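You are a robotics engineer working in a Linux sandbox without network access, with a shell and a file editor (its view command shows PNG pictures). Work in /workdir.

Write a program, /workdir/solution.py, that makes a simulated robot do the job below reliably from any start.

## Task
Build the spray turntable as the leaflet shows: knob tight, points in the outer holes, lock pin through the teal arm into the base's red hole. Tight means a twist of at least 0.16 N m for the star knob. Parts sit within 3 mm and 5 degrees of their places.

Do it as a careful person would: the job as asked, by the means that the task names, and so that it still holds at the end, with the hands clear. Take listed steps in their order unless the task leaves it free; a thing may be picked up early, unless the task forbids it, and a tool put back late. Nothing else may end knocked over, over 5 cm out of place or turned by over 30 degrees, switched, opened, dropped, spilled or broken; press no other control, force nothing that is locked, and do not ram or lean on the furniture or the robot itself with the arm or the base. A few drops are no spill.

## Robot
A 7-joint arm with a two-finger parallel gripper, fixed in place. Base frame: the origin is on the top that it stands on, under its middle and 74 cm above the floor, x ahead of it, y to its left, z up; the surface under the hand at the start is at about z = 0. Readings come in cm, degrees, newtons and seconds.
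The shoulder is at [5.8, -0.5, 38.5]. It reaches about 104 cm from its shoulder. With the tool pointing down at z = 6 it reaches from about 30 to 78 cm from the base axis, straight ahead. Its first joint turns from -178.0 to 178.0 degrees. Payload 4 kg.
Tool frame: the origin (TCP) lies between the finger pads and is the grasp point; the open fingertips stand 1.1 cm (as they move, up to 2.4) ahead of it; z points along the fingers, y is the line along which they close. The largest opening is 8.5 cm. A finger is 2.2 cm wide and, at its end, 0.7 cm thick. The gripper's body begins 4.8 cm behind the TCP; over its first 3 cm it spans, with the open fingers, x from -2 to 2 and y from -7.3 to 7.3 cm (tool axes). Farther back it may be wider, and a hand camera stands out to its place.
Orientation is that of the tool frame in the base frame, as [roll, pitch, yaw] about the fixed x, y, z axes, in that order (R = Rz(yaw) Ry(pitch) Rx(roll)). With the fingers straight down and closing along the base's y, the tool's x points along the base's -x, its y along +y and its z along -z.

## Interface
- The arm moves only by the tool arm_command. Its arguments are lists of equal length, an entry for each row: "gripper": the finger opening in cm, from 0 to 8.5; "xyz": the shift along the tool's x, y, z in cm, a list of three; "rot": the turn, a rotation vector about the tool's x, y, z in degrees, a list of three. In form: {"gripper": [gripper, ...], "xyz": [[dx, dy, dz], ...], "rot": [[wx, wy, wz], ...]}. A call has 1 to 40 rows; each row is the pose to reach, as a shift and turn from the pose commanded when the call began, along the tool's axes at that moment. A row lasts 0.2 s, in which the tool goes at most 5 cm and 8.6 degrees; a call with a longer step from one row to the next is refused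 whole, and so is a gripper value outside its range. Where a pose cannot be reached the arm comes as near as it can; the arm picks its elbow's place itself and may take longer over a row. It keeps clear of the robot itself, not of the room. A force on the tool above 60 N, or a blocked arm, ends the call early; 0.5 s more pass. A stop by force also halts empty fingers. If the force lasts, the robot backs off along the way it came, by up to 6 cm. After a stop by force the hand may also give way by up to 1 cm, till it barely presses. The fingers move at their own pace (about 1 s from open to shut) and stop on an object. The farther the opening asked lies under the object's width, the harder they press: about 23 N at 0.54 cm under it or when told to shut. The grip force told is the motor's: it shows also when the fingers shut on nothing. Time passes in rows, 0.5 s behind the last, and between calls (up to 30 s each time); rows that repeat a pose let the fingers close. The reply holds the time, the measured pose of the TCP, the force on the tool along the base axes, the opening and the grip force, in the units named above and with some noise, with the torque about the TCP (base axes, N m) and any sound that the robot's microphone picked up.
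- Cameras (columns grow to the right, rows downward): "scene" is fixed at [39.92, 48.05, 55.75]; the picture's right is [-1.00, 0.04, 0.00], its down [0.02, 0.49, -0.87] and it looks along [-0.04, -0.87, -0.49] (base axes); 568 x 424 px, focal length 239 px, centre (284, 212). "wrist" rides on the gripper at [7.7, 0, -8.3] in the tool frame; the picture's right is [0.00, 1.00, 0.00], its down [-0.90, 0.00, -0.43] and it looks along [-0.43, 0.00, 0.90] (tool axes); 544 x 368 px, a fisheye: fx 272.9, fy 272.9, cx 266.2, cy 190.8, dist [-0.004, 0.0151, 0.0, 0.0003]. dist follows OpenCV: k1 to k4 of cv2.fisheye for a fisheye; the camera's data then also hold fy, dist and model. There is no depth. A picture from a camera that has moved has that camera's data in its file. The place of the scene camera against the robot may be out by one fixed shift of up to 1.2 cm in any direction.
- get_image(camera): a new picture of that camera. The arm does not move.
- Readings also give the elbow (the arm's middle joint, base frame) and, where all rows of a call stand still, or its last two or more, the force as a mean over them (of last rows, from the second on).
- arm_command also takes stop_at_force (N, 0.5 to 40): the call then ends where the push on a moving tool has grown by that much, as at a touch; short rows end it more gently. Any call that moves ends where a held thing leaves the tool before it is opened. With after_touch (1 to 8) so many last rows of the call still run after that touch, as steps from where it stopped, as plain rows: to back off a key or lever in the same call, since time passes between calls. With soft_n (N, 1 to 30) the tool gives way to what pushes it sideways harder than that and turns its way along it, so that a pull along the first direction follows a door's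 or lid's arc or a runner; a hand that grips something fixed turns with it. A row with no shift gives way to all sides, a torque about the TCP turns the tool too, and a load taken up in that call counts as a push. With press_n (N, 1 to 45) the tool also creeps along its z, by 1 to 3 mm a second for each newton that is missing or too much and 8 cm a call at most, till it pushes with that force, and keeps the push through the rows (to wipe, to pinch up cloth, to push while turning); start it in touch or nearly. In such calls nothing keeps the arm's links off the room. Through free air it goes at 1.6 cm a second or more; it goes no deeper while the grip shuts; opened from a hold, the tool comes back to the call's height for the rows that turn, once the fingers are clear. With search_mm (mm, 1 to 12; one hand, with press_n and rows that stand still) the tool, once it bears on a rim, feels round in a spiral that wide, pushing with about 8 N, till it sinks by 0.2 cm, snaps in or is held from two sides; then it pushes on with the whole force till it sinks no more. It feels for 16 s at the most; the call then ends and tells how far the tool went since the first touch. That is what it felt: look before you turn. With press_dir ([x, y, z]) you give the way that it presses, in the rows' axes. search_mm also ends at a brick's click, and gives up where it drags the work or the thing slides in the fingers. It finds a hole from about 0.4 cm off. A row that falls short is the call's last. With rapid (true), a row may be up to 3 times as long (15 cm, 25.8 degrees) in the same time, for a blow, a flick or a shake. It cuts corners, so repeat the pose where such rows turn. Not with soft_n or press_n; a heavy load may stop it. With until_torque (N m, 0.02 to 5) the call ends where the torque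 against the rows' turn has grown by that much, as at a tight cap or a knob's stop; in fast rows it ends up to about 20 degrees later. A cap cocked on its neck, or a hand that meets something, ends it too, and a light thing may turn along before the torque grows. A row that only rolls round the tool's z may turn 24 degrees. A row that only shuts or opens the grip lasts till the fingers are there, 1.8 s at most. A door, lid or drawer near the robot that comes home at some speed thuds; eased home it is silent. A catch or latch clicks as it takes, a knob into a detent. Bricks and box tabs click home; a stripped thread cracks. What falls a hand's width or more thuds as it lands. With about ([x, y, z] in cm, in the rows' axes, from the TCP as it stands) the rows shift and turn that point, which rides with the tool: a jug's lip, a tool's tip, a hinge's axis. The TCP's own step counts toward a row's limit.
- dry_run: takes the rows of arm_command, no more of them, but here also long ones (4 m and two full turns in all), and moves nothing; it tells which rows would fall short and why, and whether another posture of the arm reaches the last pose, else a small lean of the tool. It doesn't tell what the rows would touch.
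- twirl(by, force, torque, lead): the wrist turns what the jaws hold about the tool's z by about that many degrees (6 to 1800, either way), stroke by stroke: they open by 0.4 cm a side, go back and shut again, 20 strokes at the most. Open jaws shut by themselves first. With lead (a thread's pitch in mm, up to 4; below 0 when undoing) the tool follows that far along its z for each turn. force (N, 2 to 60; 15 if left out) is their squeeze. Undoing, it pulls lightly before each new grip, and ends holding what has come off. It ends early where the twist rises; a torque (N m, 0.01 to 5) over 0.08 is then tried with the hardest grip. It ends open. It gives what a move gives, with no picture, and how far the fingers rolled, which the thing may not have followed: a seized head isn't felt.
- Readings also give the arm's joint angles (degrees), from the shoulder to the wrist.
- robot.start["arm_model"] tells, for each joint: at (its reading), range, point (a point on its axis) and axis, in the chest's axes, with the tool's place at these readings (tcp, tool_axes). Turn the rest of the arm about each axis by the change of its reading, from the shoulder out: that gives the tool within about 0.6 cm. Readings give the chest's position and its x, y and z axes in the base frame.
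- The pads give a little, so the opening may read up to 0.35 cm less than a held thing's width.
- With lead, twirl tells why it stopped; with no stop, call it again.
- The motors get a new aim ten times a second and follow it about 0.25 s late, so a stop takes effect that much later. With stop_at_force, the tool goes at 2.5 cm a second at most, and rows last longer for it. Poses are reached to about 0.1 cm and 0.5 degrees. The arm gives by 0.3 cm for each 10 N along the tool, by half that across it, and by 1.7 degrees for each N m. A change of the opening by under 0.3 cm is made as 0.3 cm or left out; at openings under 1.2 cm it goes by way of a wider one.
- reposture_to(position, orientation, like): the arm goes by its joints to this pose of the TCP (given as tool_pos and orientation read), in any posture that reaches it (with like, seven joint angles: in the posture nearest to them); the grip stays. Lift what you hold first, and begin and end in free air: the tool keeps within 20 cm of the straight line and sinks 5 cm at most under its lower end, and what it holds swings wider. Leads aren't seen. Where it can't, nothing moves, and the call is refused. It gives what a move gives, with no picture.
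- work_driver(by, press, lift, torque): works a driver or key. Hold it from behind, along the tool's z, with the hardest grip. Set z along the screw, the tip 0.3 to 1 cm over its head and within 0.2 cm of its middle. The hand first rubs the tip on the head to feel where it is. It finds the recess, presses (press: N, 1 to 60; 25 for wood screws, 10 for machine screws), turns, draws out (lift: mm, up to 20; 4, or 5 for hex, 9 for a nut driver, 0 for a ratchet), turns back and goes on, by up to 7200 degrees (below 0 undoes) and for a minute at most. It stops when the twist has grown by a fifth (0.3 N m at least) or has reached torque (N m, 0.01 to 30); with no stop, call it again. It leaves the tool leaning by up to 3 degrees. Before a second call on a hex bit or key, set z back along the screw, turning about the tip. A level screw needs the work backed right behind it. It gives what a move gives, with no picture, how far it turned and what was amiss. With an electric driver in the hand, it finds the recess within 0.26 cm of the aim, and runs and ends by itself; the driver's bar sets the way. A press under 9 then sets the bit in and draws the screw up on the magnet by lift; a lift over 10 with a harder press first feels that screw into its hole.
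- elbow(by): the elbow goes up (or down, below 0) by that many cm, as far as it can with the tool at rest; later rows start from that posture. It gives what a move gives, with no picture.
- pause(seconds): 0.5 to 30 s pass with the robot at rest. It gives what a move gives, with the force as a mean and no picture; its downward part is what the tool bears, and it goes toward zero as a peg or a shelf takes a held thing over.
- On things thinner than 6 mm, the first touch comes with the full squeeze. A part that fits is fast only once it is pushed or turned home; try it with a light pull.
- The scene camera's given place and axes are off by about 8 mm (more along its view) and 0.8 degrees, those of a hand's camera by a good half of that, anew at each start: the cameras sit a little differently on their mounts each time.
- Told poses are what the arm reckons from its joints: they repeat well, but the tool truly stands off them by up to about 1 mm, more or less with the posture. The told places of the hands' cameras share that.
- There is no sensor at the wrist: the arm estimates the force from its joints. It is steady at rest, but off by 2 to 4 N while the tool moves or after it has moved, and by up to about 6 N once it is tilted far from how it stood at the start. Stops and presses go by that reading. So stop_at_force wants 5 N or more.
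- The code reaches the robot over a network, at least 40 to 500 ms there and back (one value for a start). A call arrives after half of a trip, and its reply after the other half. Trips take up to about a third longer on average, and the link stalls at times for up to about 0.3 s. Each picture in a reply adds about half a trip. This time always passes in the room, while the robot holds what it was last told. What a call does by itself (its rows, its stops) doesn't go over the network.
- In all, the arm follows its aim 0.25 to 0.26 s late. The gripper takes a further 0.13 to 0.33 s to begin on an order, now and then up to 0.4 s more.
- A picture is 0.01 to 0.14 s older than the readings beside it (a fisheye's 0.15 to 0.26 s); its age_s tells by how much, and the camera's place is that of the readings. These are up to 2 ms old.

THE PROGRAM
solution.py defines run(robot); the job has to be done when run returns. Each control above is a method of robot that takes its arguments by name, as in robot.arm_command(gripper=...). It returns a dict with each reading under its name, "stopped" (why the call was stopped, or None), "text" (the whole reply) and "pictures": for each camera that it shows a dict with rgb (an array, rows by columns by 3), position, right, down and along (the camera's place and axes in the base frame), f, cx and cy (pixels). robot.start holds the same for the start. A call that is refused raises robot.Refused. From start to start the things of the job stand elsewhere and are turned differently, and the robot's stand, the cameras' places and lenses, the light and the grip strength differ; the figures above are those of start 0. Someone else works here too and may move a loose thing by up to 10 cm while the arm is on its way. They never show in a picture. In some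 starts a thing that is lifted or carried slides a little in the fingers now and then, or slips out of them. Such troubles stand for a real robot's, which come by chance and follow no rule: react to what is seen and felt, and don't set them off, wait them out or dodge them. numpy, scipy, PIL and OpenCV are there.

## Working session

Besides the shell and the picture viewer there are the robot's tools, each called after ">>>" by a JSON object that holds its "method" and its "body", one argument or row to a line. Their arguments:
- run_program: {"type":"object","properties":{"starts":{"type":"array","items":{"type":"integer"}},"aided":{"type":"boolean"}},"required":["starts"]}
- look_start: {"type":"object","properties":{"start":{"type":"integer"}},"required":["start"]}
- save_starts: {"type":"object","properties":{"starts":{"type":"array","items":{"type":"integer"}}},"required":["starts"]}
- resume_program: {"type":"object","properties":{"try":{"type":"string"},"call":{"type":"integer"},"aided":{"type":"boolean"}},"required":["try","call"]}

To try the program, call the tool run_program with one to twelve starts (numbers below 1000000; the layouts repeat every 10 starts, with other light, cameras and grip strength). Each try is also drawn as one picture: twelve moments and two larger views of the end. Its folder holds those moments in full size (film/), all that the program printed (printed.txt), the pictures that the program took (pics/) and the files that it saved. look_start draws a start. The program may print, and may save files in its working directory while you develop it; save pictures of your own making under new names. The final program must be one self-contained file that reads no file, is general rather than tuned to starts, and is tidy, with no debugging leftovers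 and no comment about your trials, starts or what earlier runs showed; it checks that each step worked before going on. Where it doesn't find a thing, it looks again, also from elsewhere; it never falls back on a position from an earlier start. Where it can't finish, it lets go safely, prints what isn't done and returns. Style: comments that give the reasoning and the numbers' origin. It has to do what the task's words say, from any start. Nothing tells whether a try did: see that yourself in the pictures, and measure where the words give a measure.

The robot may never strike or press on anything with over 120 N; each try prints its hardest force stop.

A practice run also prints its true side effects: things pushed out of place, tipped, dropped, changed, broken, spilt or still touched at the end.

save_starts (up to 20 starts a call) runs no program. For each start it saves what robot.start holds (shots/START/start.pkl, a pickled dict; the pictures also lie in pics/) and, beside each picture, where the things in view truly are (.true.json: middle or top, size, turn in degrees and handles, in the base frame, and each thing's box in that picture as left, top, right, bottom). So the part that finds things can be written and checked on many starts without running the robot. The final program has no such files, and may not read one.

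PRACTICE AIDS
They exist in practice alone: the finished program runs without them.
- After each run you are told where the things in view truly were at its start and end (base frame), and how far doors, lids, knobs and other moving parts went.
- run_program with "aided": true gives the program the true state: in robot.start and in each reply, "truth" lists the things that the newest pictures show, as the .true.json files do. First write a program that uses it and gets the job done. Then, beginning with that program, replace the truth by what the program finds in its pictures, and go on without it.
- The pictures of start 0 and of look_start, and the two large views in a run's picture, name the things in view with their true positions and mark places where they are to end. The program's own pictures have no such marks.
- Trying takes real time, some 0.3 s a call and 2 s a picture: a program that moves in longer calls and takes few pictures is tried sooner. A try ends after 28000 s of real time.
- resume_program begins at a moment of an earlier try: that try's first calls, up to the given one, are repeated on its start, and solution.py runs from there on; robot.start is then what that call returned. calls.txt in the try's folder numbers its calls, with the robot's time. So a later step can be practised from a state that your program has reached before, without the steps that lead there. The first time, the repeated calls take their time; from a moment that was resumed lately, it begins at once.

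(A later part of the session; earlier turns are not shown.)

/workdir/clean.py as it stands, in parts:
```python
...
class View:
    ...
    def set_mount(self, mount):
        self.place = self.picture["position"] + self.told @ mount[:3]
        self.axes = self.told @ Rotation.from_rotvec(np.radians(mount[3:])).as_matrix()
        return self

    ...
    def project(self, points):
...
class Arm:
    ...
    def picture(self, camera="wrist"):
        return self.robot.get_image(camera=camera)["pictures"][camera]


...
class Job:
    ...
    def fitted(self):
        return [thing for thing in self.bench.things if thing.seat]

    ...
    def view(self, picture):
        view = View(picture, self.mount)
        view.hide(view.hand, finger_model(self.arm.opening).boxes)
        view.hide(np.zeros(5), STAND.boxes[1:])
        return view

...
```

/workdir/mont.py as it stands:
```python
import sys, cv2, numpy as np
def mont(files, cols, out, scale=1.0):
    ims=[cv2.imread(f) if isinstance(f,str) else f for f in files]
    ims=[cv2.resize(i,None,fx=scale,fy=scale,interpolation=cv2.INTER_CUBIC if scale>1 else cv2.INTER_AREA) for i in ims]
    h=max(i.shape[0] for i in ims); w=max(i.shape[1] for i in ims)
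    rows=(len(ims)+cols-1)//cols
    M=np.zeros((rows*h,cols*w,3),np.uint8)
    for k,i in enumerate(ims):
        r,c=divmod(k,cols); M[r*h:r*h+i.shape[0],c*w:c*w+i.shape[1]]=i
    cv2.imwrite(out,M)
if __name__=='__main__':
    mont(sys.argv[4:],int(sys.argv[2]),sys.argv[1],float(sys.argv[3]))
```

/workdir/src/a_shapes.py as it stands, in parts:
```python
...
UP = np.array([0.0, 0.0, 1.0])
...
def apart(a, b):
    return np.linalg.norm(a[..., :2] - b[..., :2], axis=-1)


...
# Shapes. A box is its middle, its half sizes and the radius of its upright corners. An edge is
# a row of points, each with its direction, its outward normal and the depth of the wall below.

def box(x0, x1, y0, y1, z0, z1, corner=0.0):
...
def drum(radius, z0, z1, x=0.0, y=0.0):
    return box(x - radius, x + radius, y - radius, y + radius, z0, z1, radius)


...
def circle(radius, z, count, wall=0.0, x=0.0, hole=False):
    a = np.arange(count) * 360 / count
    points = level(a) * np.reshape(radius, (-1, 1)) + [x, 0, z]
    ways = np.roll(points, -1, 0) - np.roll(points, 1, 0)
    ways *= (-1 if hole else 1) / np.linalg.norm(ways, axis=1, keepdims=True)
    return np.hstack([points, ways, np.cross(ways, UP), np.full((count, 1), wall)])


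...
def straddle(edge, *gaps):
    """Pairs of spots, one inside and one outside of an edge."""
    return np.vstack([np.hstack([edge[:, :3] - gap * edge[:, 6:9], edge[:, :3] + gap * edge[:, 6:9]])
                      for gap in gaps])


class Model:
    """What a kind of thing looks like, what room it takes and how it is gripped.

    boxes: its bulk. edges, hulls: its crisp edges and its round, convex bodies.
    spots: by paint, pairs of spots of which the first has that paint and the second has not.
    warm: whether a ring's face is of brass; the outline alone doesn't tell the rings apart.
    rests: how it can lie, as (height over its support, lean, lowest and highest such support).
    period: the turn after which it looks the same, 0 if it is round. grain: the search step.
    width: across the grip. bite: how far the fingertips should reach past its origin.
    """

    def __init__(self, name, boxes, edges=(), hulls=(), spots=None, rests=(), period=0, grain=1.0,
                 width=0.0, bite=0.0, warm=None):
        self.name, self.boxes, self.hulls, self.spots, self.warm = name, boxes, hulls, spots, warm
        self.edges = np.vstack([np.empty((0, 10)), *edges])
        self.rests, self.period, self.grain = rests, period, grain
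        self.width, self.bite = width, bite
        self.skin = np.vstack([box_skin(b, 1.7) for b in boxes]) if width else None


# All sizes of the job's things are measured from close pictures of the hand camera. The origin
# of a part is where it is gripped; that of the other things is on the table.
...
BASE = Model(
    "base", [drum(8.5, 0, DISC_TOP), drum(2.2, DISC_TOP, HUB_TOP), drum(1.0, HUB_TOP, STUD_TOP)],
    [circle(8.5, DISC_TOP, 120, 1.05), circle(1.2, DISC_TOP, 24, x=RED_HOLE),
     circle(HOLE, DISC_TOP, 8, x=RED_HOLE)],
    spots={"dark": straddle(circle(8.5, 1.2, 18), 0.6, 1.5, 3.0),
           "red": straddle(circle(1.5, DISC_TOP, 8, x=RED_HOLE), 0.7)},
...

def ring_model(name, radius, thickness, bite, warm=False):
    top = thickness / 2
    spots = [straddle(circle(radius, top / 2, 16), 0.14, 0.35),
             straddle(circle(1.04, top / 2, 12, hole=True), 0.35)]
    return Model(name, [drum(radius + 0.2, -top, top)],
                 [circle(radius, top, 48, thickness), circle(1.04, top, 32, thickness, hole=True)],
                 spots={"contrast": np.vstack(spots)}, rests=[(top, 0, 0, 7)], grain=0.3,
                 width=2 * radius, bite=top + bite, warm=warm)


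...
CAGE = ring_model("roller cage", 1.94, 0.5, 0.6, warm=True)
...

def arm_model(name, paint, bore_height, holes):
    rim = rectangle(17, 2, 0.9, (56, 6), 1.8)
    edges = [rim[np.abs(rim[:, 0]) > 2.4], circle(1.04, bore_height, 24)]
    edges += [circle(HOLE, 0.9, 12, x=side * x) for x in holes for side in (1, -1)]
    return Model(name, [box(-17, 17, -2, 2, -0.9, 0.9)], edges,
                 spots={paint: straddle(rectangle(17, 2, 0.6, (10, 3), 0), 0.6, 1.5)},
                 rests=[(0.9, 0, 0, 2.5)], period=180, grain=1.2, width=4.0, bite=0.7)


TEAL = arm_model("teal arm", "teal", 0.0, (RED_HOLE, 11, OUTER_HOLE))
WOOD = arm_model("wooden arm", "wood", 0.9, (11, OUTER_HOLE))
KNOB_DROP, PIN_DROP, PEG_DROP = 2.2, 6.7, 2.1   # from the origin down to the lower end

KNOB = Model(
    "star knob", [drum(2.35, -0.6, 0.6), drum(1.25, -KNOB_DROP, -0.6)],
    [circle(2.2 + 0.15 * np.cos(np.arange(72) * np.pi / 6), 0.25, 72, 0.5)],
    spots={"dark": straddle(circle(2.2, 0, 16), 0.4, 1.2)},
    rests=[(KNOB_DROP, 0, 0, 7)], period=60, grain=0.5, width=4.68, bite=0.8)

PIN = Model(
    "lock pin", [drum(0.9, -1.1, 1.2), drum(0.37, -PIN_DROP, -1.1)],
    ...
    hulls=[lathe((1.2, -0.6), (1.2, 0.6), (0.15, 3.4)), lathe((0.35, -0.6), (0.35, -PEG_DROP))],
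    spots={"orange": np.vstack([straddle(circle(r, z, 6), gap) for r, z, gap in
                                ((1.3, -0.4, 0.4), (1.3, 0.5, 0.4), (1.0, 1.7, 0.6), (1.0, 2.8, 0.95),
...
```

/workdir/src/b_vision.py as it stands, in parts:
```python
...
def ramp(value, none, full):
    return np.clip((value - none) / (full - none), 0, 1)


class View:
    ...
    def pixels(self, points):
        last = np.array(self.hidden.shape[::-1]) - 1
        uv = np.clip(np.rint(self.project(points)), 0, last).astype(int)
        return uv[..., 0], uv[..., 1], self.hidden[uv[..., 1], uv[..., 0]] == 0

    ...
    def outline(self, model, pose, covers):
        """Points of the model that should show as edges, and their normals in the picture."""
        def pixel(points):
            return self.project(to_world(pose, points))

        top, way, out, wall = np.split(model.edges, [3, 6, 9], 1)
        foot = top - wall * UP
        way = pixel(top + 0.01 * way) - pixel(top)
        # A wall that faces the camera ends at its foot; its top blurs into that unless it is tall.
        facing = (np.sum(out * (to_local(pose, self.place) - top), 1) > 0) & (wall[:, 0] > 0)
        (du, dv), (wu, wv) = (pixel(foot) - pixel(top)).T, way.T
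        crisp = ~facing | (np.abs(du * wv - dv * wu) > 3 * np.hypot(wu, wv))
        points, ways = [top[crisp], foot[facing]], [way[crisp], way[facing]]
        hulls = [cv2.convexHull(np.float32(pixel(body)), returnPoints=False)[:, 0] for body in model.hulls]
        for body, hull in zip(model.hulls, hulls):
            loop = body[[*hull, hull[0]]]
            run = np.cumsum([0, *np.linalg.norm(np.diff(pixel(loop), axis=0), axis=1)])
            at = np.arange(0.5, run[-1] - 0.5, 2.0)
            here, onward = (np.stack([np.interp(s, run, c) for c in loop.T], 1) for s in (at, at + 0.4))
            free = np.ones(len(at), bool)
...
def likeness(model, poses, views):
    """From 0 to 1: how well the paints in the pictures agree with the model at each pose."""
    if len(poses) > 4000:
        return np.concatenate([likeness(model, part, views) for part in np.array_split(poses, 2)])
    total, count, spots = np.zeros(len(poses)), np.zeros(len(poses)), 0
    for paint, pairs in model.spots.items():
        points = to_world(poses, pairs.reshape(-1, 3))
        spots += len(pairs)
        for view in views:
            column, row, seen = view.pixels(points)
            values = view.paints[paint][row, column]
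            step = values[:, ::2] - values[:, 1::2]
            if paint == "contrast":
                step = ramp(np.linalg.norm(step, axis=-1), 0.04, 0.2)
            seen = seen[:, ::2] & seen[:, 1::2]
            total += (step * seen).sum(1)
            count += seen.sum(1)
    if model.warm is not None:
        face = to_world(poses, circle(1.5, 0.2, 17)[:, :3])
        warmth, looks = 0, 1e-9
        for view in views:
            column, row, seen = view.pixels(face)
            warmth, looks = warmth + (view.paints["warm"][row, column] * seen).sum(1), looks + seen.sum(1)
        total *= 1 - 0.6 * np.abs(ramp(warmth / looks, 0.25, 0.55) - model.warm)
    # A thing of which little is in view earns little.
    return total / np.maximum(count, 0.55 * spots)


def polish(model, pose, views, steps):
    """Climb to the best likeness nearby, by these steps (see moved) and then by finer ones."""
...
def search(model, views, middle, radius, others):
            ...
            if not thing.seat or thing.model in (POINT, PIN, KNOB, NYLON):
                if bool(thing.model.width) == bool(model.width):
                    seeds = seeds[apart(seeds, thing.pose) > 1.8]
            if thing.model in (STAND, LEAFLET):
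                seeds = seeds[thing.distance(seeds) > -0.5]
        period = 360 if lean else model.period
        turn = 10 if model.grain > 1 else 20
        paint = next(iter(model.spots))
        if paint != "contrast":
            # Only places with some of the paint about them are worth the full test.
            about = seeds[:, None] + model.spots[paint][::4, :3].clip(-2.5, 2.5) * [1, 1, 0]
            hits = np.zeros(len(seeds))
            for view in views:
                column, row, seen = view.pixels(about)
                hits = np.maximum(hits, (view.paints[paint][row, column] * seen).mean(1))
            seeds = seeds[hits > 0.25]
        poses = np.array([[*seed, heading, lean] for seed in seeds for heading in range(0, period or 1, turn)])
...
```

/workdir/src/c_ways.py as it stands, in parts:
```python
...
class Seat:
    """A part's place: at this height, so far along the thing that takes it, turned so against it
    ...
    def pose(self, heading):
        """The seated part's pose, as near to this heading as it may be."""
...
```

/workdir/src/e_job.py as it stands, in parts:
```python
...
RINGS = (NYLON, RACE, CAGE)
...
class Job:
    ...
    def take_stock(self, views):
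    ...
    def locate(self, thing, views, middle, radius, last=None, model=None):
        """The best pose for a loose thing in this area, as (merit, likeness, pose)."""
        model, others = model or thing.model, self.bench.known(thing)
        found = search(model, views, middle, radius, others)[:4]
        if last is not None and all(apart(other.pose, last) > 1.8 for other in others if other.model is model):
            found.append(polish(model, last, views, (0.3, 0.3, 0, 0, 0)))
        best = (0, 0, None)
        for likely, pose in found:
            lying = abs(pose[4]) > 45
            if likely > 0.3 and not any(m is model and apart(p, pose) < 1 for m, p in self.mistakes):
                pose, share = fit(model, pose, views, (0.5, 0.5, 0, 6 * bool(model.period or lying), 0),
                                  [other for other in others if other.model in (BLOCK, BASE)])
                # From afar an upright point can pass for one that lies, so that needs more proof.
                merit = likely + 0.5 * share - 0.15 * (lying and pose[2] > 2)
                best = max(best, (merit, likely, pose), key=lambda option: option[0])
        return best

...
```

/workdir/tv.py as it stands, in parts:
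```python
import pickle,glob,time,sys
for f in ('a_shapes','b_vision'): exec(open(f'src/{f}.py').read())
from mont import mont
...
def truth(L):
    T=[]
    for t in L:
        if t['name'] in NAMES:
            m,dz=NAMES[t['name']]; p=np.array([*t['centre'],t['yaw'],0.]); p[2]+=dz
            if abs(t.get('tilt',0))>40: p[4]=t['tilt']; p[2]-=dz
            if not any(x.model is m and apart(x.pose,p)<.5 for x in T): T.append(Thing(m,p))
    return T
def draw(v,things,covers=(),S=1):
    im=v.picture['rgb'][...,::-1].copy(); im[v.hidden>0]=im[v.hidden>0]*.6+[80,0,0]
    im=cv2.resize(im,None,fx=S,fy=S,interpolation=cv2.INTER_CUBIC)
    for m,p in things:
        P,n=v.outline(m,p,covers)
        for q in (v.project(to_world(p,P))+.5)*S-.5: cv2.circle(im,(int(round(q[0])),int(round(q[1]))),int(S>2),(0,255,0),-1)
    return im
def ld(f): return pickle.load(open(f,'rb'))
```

```bash
cd /workdir && cat > tw.py <<'E'
import pickle,glob,time,sys
for f in ('a_shapes','b_vision','c_ways','d_arm','e_job'): exec(open(f'src/{f}.py').read())
from mont import mont
np.set_printoptions(precision=2,suppress=True,linewidth=170)
_s=open('tv.py').read(); exec(_s[_s.index('NAMES='):])
class _R:
    start={}; Refused=KeyError
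def state(run,n):
    r=ld(f'runs/{run}/{n:03d}.pkl'); d=r['dev']; j=Job(_R()); j.mount=d['mount']; j.arm.reading={'opening':d['opening']}
    k=0
    for t,(name,p,seat) in zip(j.bench.things,d['things']):
        t.pose=p
        if seat: t.seat=Seat(j.base,p[2],8.1) if t.model not in (TEAL,WOOD) else Seat(j.base if t.model is TEAL else j.teal,5.4,8.1,turn=0 if t.model is TEAL else 90)
    j.hold=d['hold']; j.loadname=d['load']
    return j,j.view(r['pictures']['wrist']),truth(r.get('truth',[]))
E
cat > t20.py <<'E'
exec(open('tw.py').read())
ims=[]
for run,n in (('011_start36',45),('011_start36',46),('011_start35',71),('011_start30',0)):
    if not n: continue
    j,v,T=state(run,n); p=[t for t in T if t.model is KNOB][0].pose
    ims.append(draw(v,[(KNOB,p)],S=4)[650:1400,650:1500])
for run,n in (('011_start36',52),('011_start36',53),('011_start36',54)):
    j,v,T=state(run,n); ims.append(cv2.resize(draw(v,[(BASE,j.base.pose)],j.fitted(),S=2),(850,575)))
mont(ims,3,'v/a.png',.7)
E
python t20.py
```

```text
(no output)
```

View /workdir/v/a.png

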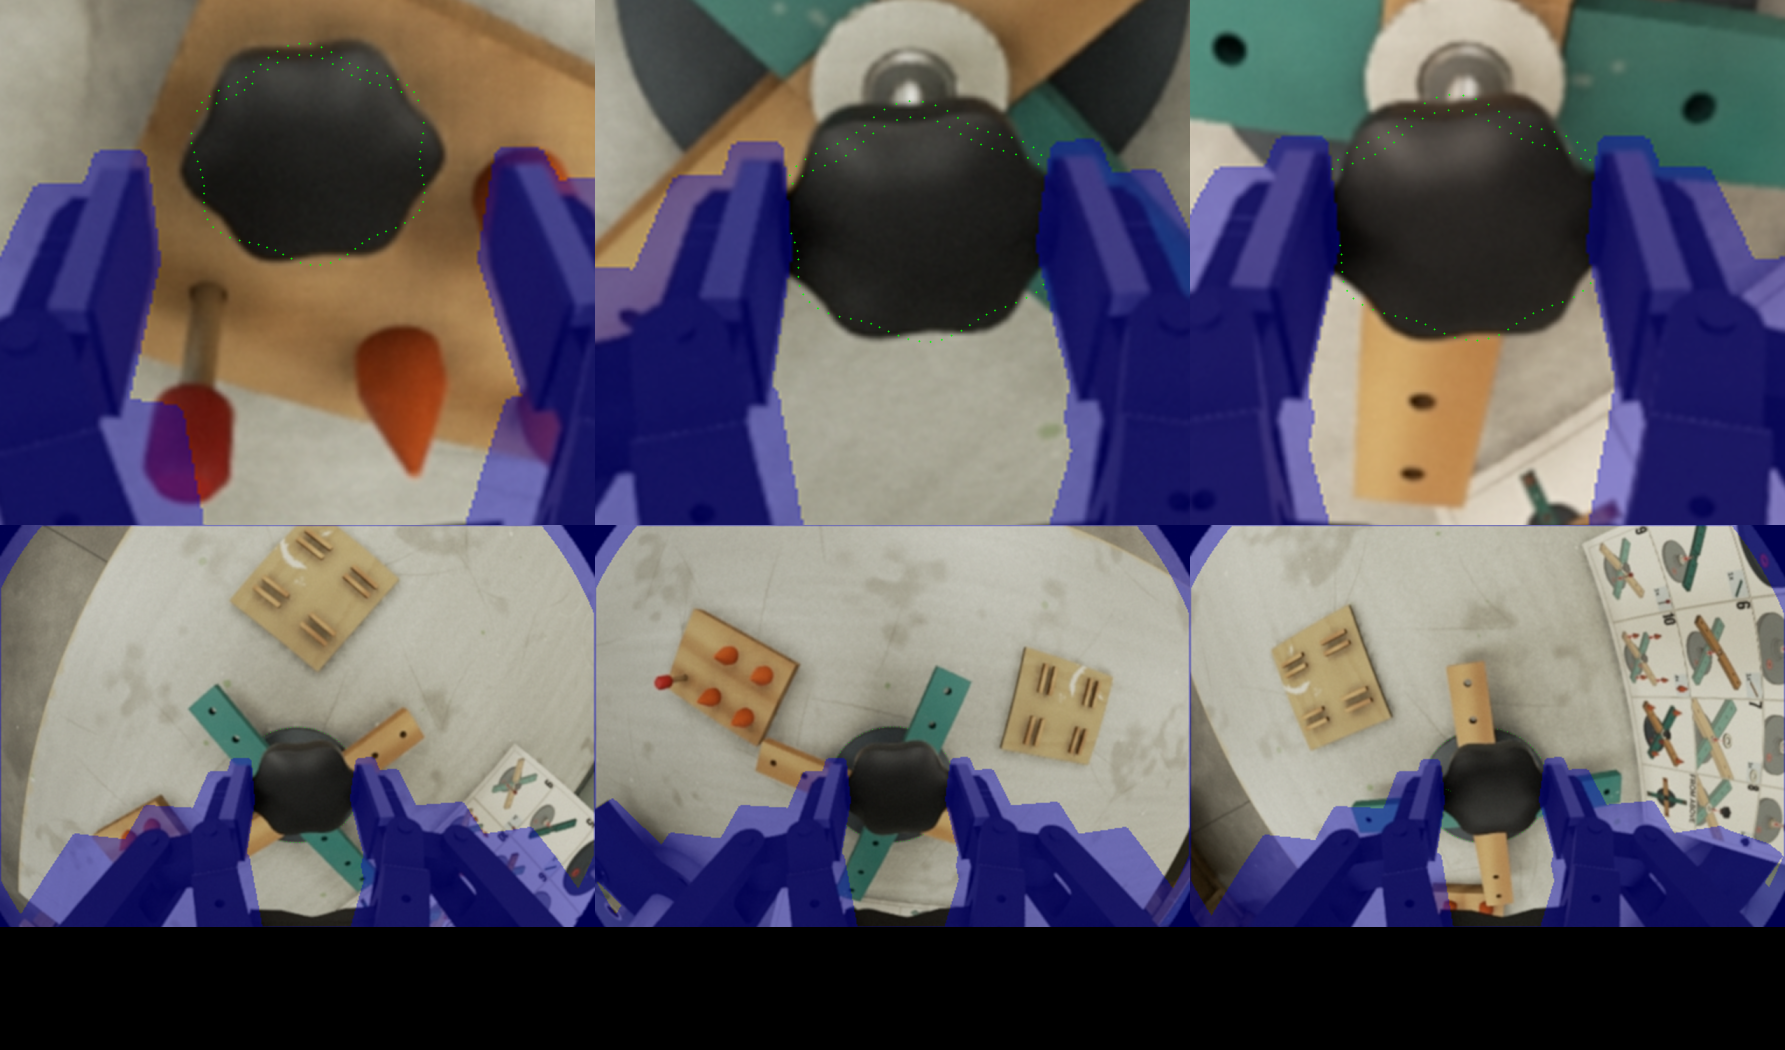

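```bash
cd /workdir && grep -v "^   *[a-z].*\(err\|none\)" runs/011_start30/log.txt | grep -v "pic \|aim\|measure_h" | cut -c1-220 | awk '/=== bearing/{f=1} f' | uniq -f2 -c | head -70;  awk '/=== nylon/{f=1} f' runs/011_start30/log.txt | cut -c1-330 | grep "arm_c" | head -8
```

```text
      1   63 c37 install =================== bearing race (5s)
      1   63 c37 plan roller cage hand None hold None nNone 
      1   63 c37 SETBACK in pick there is no way to take the roller cage to its place
      1   63 c37 SETBACK in install there is no way to take the roller cage to its place
      1   79 c48 take_stock mount [ 0.16  0.17 -0.11 -0.22 -0.14 -0.27]
      1         leaflet [ 34.69 -30.49   0.   393.85   0.  ] (4s)
      1   79 c48 plan roller cage hand None hold None nNone 
      1   79 c48 SETBACK in pick there is no way to take the roller cage to its place
      1   79 c48 SETBACK in install there is no way to take the roller cage to its place
      1  100 c59 take_stock mount [ 0.16  0.17 -0.11 -0.22 -0.14 -0.27]
      1         leaflet [ 34.69 -30.49   0.   393.85   0.  ] (4s)
      1  100 c61 plan roller cage hand [ 77.67 -25.05   3.86 345.    20.  ] hold [ -0.45   0.    -1.97   0.   -20.  ] n6 
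      1  110 c63 spot roller cage 1.06 [ 78.84 -25.63   1.85 345.    -0.  ] err[-0.06 -0.03 -0.05] tilt0 
      1  110 c65 plan roller cage hand [ 78.79 -25.44   3.33 285.    25.  ] hold [ -0.45  -0.    -1.42   0.   -25.  ] n6 
      1  114 c67 spot roller cage 0.01 [ 78.84 -25.62   1.85 285.    -0.  ] err[-0.06 -0.02 -0.05] tilt0 
      1  116 c69 spot roller cage 0.07 [ 78.9  -25.65   1.85 285.     0.  ] err[ 0.   -0.05 -0.05] tilt0 
      1  120 c71    arm_c {'stop_at_force': 10} [78.89, -25.47, 3.39] F [-0.4, 1.3, 2.3] o 5.31 [ -9  83   6  29  20  59 -75] 
      1  121 c72 pick [ -0.51  -0.    -1.49   0.   -24.9 ] o3.87 
      1  134 c83    arm_c {'stop_at_force': 7} [51.73, -11.72, 6.42] F [0.2, 1.6, -1.6] o 3.87 [  5  52  26 127  39 -28 -47] 
      1  134 c83 insert True [  -0.01   -0.03   -0.05 -359.9    -0.04] hand [ 51.74 -11.69   6.47 345.    25.14] 
      1  137 c86 confirm roller cage (np.float64(0.9839581576260653), array([ 52.14, -11.61,   4.05, -14.9 ,   0.  ]), array([ 51.91, -11.71,   3.85, -14.9 ,   0.  ])) [ 51.9  -11.76   4.7  -14.9   -0.04] err[-0.1  -0.06  0.8 ] 
      1  137 c86 install =================== roller cage (2s)
      1  137 c88 plan bearing race hand [ 80.25 -18.26   3.32 285.    25.  ] hold [ -0.45   0.    -1.46   0.   -25.  ] n6 
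      1  142 c90 spot bearing race 0.15 [ 80.18 -18.56   1.8  285.     0.  ] err[-0.02  0.04  0.  ] tilt0 
      1  144 c92 spot bearing race 0.03 [ 80.2  -18.57   1.8  285.     0.  ] err[-0.    0.03  0.  ] tilt0 
      1  147 c94    arm_c {'stop_at_force': 10} [80.12, -18.39, 3.26] F [-0.6, 1.7, 1.8] o 5.28 [ -3  84   8  28  18  62 -79] 
      1  149 c95 pick [ -0.51   0.    -1.5    0.   -25.4 ] o3.97 
      1  162 c106    arm_c {'stop_at_force': 7} [51.79, -11.66, 6.84] F [-1.1, 3.3, -0.4] o 3.97 [  6  52  28 128  40 -29 -49] 
      1  162 c106 insert True [  -0.04    0.     -0.01 -359.86    0.23] hand [ 51.83 -11.66   6.85 345.    25.17] 
      1  164 c109 confirm bearing race (np.float64(0.9809812198985707), array([ 52.11, -11.7 ,   4.7 , -14.86,   0.  ]), array([ 51.91, -11.7 ,   4.3 , -14.86,   0.  ])) [ 51.91 -11.7    5.19 -14.86   0.23] err[ 0.01 -0.    0.89
      1  164 c109 install =================== bearing race 
      1  164 c111 plan teal arm hand [ 61.17 -41.86   2.46 311.36   0.  ] hold [ 4.    0.   -1.56  0.   -0.  ] n6 
      1  169 c113 spot teal arm 0.12 [ 63.81 -44.98   0.9  311.36   0.  ] err[ 0.01  0.02 -0.  ] a0.4 tilt0 
      1  171 c115 spot teal arm 0.02 [ 63.82 -45.     0.9  311.38   0.  ] err[ 0.02  0.   -0.  ] a0.4 tilt0 
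      1  174 c117    arm_c {'stop_at_force': 10} [61.13, -41.93, 2.4] F [1.9, 0.5, 0.4] o 5.38 [-45  81 -30  37  32  67 -22] 
      1  176 c118 pick [ 4.07  0.   -1.51 -0.    0.1 ] o4.0 
      1  190 c129    arm_c {'stop_at_force': 7} [49.08, -8.71, 7.05] F [0.8, 1.6, 0.1] o 4.0 [-28  51 -24 107  40  30 -71] 
      1  190 c129 insert True [  -0.04    0.02    0.02 -360.4    -0.05] hand [ 49.12  -8.73   7.03 313.4    0.05] 
      1  192 c132 confirm teal arm (np.float64(1.0), array([ 51.89, -11.63,   5.4 , 313.1 ,   0.  ]), array([ 51.89, -11.63,   5.4 , 313.1 ,   0.  ])) [ 51.83 -11.64   5.42 -47.03  -0.05] err[-0.07  0.06  0.02] a-0.0 tilt0 
      1  192 c132 install =================== teal arm 
      1  192 c134 plan wooden arm hand [ 25.41  -2.09   2.73 311.81 -15.  ] hold [-3.53 -0.   -2.84  0.   15.  ] n6 
      1  196 c136 spot wooden arm 0.04 [ 22.63   0.96   0.9  311.69  -0.  ] err[ 0.03  0.06 -0.  ] a-0.3 tilt0 
      1  198 c138 spot wooden arm 0.74 [ 22.1    1.48   0.9  311.7   -0.  ] err[-0.5   0.58 -0.  ] a-0.3 tilt0 
      1  198 c140 plan wooden arm hand [ 24.89  -1.65   2.75 311.7  -20.  ] hold [-3.31 -0.   -3.17  0.   20.  ] n6 
      1  201 c142 spot wooden arm 0.74 [ 22.61   0.95   0.9  311.7   -0.  ] err[0.01 0.05 0.  ] a-0.3 tilt0 
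      1  201 c144 plan wooden arm hand [ 25.37  -2.15   2.73 311.7  -15.  ] hold [-3.53 -0.   -2.84  0.   15.  ] n6 
      1  204 c146 spot wooden arm 0.01 [ 22.61   0.95   0.9  311.69  -0.  ] err[ 0.01  0.05 -0.  ] a-0.3 tilt0 
      1  205 c148 spot wooden arm 0.71 [ 22.14   1.48   0.9  311.7   -0.  ] err[-0.46  0.58 -0.  ] a-0.3 tilt0 
      1  205 c148 SETBACK in pick the wooden arm is not found twice in the same place
      1  205 c148 SETBACK in install the wooden arm is not found twice in the same place
      1  224 c159 take_stock mount [ 0.16  0.17 -0.11 -0.22 -0.14 -0.27]
      1         leaflet [ 34.69 -30.49   0.   393.85   0.  ] (4s)
      1  224 c161 plan wooden arm hand [ 25.34  -2.07   2.73 311.87 -15.  ] hold [-3.53  0.   -2.84  0.   15.  ] n6 
      1  234 c163 spot wooden arm 0.09 [ 22.61   0.92   0.9  311.71  -0.  ] err[ 0.01  0.02 -0.  ] a-0.3 tilt0 
      1  235 c165 spot wooden arm 0.01 [ 22.62   0.92   0.9  311.72  -0.  ] err[ 0.02  0.02 -0.  ] a-0.3 tilt0 
      1  239 c167    arm_c {'stop_at_force': 10} [25.37, -2.14, 2.73] F [0.8, 1.3, 2.1] o 5.38 [-24  55  -7 141  38  -3 -66] 
      1  241 c168 pick [-3.53 -0.   -2.84 -0.   14.9 ] o4.0 
      1  256 c180    arm_c {'stop_at_force': 7} [54.92, -8.76, 7.26] F [0.3, 1.0, -1.2] o 4.0 [-27  67 -45  84  57  68   7] 
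      1  256 c180 insert True [  -0.09   -0.02   -0.01 -360.2     0.27] hand [ 55.01  -8.74   7.27 403.35 -15.27] 
      1  258 c183 confirm wooden arm (np.float64(0.9694001732802973), array([ 51.95, -11.56,   5.6 , 402.55,   0.  ]), array([ 51.94, -11.56,   5.4 , 403.3 ,   0.  ])) [ 51.86 -11.59   5.37  42.99   0.27] err[-0.04  0.11 -0.03] 
      1  258 c183 install =================== wooden arm 
      1  258 c185 plan nylon washer hand [ 71.01 -24.07   3.54 300.     0.  ] hold [ 0.    0.   -1.74  0.    0.  ] n6 
      1  263 c187 spot nylon washer 0.09 [ 71.03 -24.16   1.8  300.     0.  ] err[ 0.03  0.04 -0.  ] tilt0 
      1  265 c189 spot nylon washer 0.05 [ 71.06 -24.2    1.8  300.     0.  ] err[ 0.06  0.   -0.  ] tilt0 
      1  268 c191    arm_c {'stop_at_force': 10} [71.07, -24.19, 3.54] F [0.9, 1.1, 1.0] o 5.76 [-29  80 -32  37  34  69 -51] 
      1  270 c192 pick [-0.01  0.   -1.84 -0.    0.2 ] o4.32 
      1  282 c203    arm_c {'stop_at_force': 7} [51.96, -11.7, 8.72] F [0.8, 1.1, 0.6] o 4.32 [-38  56 -38 100  49  43 -41] 
      1  282 c203 insert True [  -0.03   -0.04   -0.01 -360.      0.05] hand [ 51.99 -11.66   8.73 345.    -0.25] 
      1  284 c206 confirm nylon washer (np.float64(1.0), array([ 51.91, -11.64,   6.5 , -15.  ,   0.  ]), array([ 51.91, -11.64,   6.5 , -15.  ,   0.  ])) [ 51.85 -11.65   6.79 -15.     0.05] err[-0.05  0.05  0.29] tilt0 
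      1  284 c206 install =================== nylon washer 
 294 c214    arm_c {'stop_at_force': 10} [38.24, 13.16, 5.97] F [-1.0, -0.4, 1.1] o 6.05 [  1  51 -30 125  72  24 -76] 
 307 c226    arm_c {'stop_at_force': 7} [51.44, -11.47, 11.69] F [-0.3, -0.4, 0.0] o 4.51 [-39  52 -40 102  47  44 -40] ["stopped in row 3: the force on the tool changed by as much as was asked; the commanded pose now lies on the row's line, as far along as the tool got"]
 313 c227    arm_c {'press_n': 8} [51.92, -11.67, 11.12] F [-0.2, 1.6, 2.2] o 4.51 [-38  52 -38 101  47  42 -40] ['the tool went since the first touch: [0.48, -0.21, -0.54]', 'stopped in row 5: it sank and bears again, or is held from two sides; the commanded pose is now the measured one']
 314 c228    arm_c {'stop_at_force': 7} [51.92, -11.67, 11.12] F [0.2, 1.3, 1.4] o 4.51 [-38  52 -38 101  47  42 -40] ["stopped in row 3: the force on the tool changed by as much as was asked; the commanded pose now lies on the row's line, as far along as the tool got"]
 322 c237    arm_c {'stop_at_force': 7} [51.3, -11.53, 11.66] F [1.9, 1.1, 0.9] o 4.51 [-38  50 -38 104  47  40 -41] ["stopped in row 3: the force on the tool changed by as much as was asked; the commanded pose now lies on the row's line, as far along as the tool got"]
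 328 c238    arm_c {'press_n': 8} [51.85, -11.66, 11.13] F [-1.0, 1.3, 0.5] o 4.51 [-38  51 -37 104  47  39 -41] ['the tool went since the first touch: [0.49, -0.16, -0.53]', 'stopped in row 5: it sank and bears again, or is held from two sides; the commanded pose is now the measured one']
 329 c239    arm_c {'stop_at_force': 7} [51.85, -11.66, 11.13] F [-1.4, 1.0, 0.5] o 4.51 [-38  51 -37 104  47  38 -41] ["stopped in row 2: the force on the tool changed by as much as was asked; the commanded pose now lies on the row's line, as far along as the tool got"]
 337 c248    arm_c {'stop_at_force': 7} [51.3, -11.49, 11.68] F [0.8, 2.1, 1.8] o 4.51 [-38  50 -36 104  46  39 -41] ["stopped in row 3: the force on the tool changed by as much as was asked; the commanded pose now lies on the row's line, as far along as the tool got"]
```

```bash
cd /workdir && cat > t21.py <<'E'
exec(open('tw.py').read())
ims=[]
for run,ns in (('011_start30',(1,2,3)),('011_start35',(1,8,9,12,13))):
    m=ld(f'runs/{run}/005.pkl')['dev']['mount']
    for n in ns:
        j,v,T=state(run,n); v.set_mount(m); c=[t for t in T if t.model is CAGE]
        if not c: continue
        u,w=v.project(c[0].pose[:3]).astype(int); R=45 if n>3 else 22
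        im=v.picture['rgb'][...,::-1][max(w-R,0):w+R,max(u-R,0):u+R]; ims.append(cv2.resize(im,(300,300),interpolation=cv2.INTER_CUBIC))
        r,g,b=np.log(v.rgb).transpose(2,0,1); y=(g-b)-(r-g)
        ims.append(cv2.resize(cv2.cvtColor(np.uint8(np.clip(y[max(w-R,0):w+R,max(u-R,0):u+R]*500+50,0,255)),cv2.COLOR_GRAY2BGR),(300,300),interpolation=cv2.INTER_CUBIC))
mont(ims,6,'v/a.png',.9)
E
python t21.py
```

```text
(no output)
```

View /workdir/v/a.png

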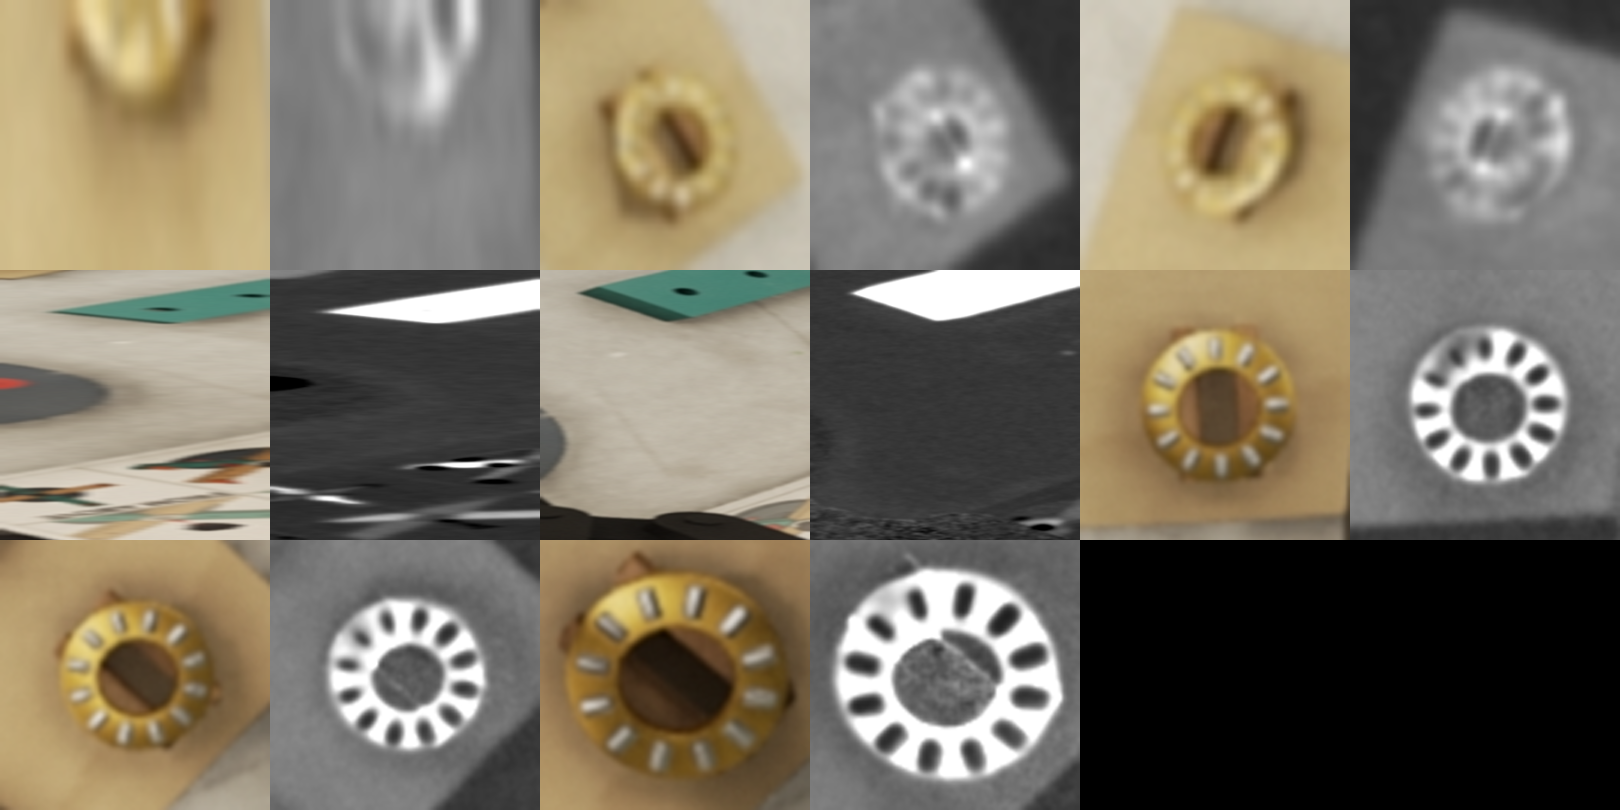

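```bash
cd /workdir && python - <<'E'
p='/workdir/src/a_shapes.py'; s=open(p).read()
a=s.index("def ring_model"); b=s.index("def arm_model")
s=s[:a]+'''def ring_model(name, radius, thickness, bite, paint):
    top = thickness / 2
    spots = [straddle(circle(radius, top / 2, 17), 0.12, 0.3),
             straddle(circle(1.04, top / 2, 13, hole=True), 0.15, 0.35)]
    return Model(name, [drum(radius + 0.2, -top, top)],
                 [circle(radius, top, 48, thickness), circle(1.04, top, 32, thickness, hole=True)],
                 spots={paint: np.vstack(spots)}, rests=[(top, 0, 0, 7)], grain=0.3,
                 width=2 * radius, bite=top + bite)


# The rails leave 0.9 cm under a ring, so the fingertips can reach 0.6 cm below it. The washer
# is set down on the cross, where they can't: it is gripped less deep.
RACE = ring_model("bearing race", 1.98, 0.4, 0.6, "contrast")
CAGE = ring_model("roller cage", 1.94, 0.5, 0.6, "brass")
NYLON = ring_model("nylon washer", 2.2, 0.4, 0.25, "contrast")


'''+s[b:]
s=s.replace('''    warm: whether a ring's face is of brass; the outline alone doesn't tell the rings apart.\n''','')
s=s.replace(", warm=None):","):").replace("self.spots, self.warm = name, boxes, hulls, spots, warm","self.spots = name, boxes, hulls, spots")
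a=s.index("KNOB = Model("); b=s.index("PIN = Model(")
s=s[:a]+'''# The knob's six lobes have a rounded rim. It is gripped across two flats.
KNOB_RIM = circle(2.2 + 0.15 * np.cos(np.arange(72) * np.pi / 6), 0.25, 72, -0.5)
KNOB = Model(
    "star knob", [drum(2.35, -0.6, 0.6), drum(1.25, -KNOB_DROP, -0.6)], [KNOB_RIM],
    spots={"dark": straddle(KNOB_RIM[::3], 0.15, 0.4, 1.2) - [0, 0, 0.25] * 2},
    rests=[(KNOB_DROP, 0, 0, 7)], period=60, grain=0.5, width=4.3, bite=0.8)

'''.replace("- [0, 0, 0.25] * 2","- np.tile(0.25 * UP, 2)")+s[b:]
s=s.replace("its outward normal and the depth of the wall below.","its outward normal and the depth of the wall below\n# (negative if the wall is rounded off at the top).")
open(p,'w').write(s)
p='/workdir/src/b_vision.py'; s=open(p).read()
a=s.index("    if model.warm is not None:"); b=s.index("    # A thing of which little")
s=s[:a]+s[b:]
s=s.replace('''            if paint == "contrast":
                step = ramp(np.linalg.norm(step, axis=-1), 0.04, 0.2)
''','''            if paint == "contrast":
                # Steel and nylon take on any shade, but no warm colour.
                step = ramp(np.linalg.norm(step, axis=-1), 0.04, 0.2) * (1 - 0.7 * view.paints["warm"][row, column][:, ::2])
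            step = np.clip(step, -1, 1)
''')
s=s.replace('''                "orange":''','''                "brass": 10 * np.clip(-blue - red, 0, 0.6) * ramp(red, -0.1, 0),
                "orange":''')
s=s.replace("foot = top - wall * UP","foot = top - np.abs(wall) * UP").replace("& (wall[:, 0] > 0)\n","& (wall[:, 0] != 0)\n")
s=s.replace("crisp = ~facing | (np.abs(du * wv - dv * wu) > 3 * np.hypot(wu, wv))","crisp = ~facing | (np.abs(du * wv - dv * wu) > 3 * np.hypot(wu, wv)) & (wall[:, 0] > 0)")
s=s.replace('''        if paint != "contrast":''','''        if paint not in ("contrast", "brass"):''')
open(p,'w').write(s)
p='/workdir/src/e_job.py'; s=open(p).read()
s=s.replace("found.append(polish(model, last, views, (0.3, 0.3, 0, 0, 0)))","found.append((likeness(model, last[None], views)[0], last))")
s=s.replace("merit = likely + 0.5 * share - 0.15","likely = likeness(model, pose[None], views)[0]\n                merit = likely + share - 0.2")
open(p,'w').write(s)
E
cat > t22.py <<'E'
exec(open('tw.py').read())
M=ld('v/mounts.pkl'); LY=ld('v/layouts.pkl')
import collections; E=collections.defaultdict(list)
for s in range(20,30):
    D=f'runs/009_start{s}/'; T=truth(sum([ld(f)['truth'] for f in glob.glob(D+'00*.pkl')],[])); t0=time.time()
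    j=Job(_R()); j.mount=M[s]; j.base.pose=[t for t in T if t.model is BASE][0].pose; j.leaflet.pose=LY[s-20][-1][1]
    def V(f):
        r=ld(f); j.arm.reading={'opening':r['state']['opening']}; return j.view(r['pictures']['wrist'])
    W=[V(f) for f in sorted(glob.glob(D+'00[123]*.pkl'))]; j.take_stock(W); out=[]
    for t in j.bench.things[2:-1]:
        if t.pose is None: out.append(t.model.name+' NONE'); continue
        c=min([x for x in T if x.model is t.model],key=lambda x:apart(x.pose,t.pose)); e=np.linalg.norm(c.pose[:3]-t.pose[:3])
        E[t.model.name].append([e,likeness(t.model,t.pose[None],W)[0]])
        if e>.3 or abs(c.pose[4]-t.pose[4])>10: out.append(f'{t.model.name} {e:.2f} t{t.pose[4]:.0f}')
    for f in sorted(glob.glob(D+'00[4567]*.pkl')):
        v=V(f)
        for t in j.bench.things[6:-1]:
            if t.pose is not None and v.pixels(t.pose[None,:3])[2][0] and apart(t.pose,v.place)<12:
                m,l,p=j.locate(t,[v],t.pose,3,t.pose)
                if p is None: out.append('close none '+t.model.name); continue
                c=min([x for x in T if x.model is t.model],key=lambda x:apart(x.pose,p)); e=np.linalg.norm(c.pose[:3]-p[:3])
                riv=max([j.locate(t,[v],p,.5,p,k)[0] for k in RINGS if t.model in RINGS and k is not t.model],default=0)
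                E['close '+t.model.name].append([e,l,m-l,m-riv]+([(p[3]-c.pose[3]+30)%60] if t.model is KNOB else []))
                if e>.25 or m-riv<.05: out.append(f'close {t.model.name} e{e:.2f} l{l:.2f} m{m:.2f} riv{riv:.2f}')
    print(s,round(time.time()-t0),out,flush=True)
for k,a in E.items(): a=np.array(a); print('%-22s'%k,len(a),'mean',a.mean(0),'min',a.min(0),'max',a.max(0))
E
python t22.py
```

```text
20 10 ['roller cage NONE']
21 10 ['roller cage NONE', 'close star knob e0.28 l0.85 m1.36 riv0.00']
22 10 ['bearing race 0.40 t-0', 'bearing race 0.35 t-0', 'roller cage NONE']
23 10 ['lock pin 0.34 t0', 'roller cage NONE']
24 10 ['roller cage NONE']
25 9 ['roller cage NONE']
26 10 ['roller cage NONE']
27 10 ['painting point 0.67 t111', 'roller cage NONE', 'close painting point e0.60 l0.64 m1.56 riv0.00', 'close painting point e0.63 l0.61 m1.61 riv0.00']
28 10 ['point block 0.31 t0', 'bearing race 1.41 t-0', 'roller cage NONE', 'close bearing race e2.41 l0.47 m0.78 riv0.73', 'close bearing race e2.29 l0.45 m0.75 riv0.76', 'close bearing race e2.38 l0.49 m0.72 riv0.76', 'close bearing race e2.22 l0.49 m0.82 riv0.78']
29 10 ['point block 1.36 t0', 'roller cage NONE']
bearing board          10 mean [0.1  0.91] min [0.02 0.83] max [0.24 0.94]
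point block            10 mean [0.23 0.78] min [0.04 0.64] max [1.36 0.88]
teal arm               10 mean [0.08 1.  ] min [0.01 0.99] max [0.22 1.  ]
wooden arm             10 mean [0.11 0.97] min [0.04 0.9 ] max [0.18 1.  ]
star knob              10 mean [0.12 0.83] min [0.03 0.78] max [0.25 0.88]
lock pin               10 mean [0.18 0.83] min [0.06 0.76] max [0.34 0.91]
painting point         40 mean [0.12 0.8 ] min [0.01 0.62] max [0.67 0.91]
nylon washer           10 mean [0.15 0.99] min [0.06 0.98] max [0.27 1.  ]
bearing race           20 mean [0.28 0.94] min [0.11 0.9 ] max [1.41 0.97]
close bearing race     33 mean [0.36 0.9  0.67 0.41] min [ 0.01  0.45  0.22 -0.05] max [2.41 1.   0.81 0.69]
close nylon washer     10 mean [0.07 1.   0.8  0.63] min [0.01 1.   0.71 0.48] max [0.16 1.   0.9  0.77]
close star knob        12 mean [ 0.14  0.89  0.62  1.51 25.06] min [0.03 0.84 0.44 1.35 0.15] max [ 0.28  0.95  0.88  1.81 59.69]
close painting point   30 mean [0.1  0.81 0.96 1.77] min [0.01 0.61 0.88 1.56] max [0.63 0.94 1.   1.9 ]
```

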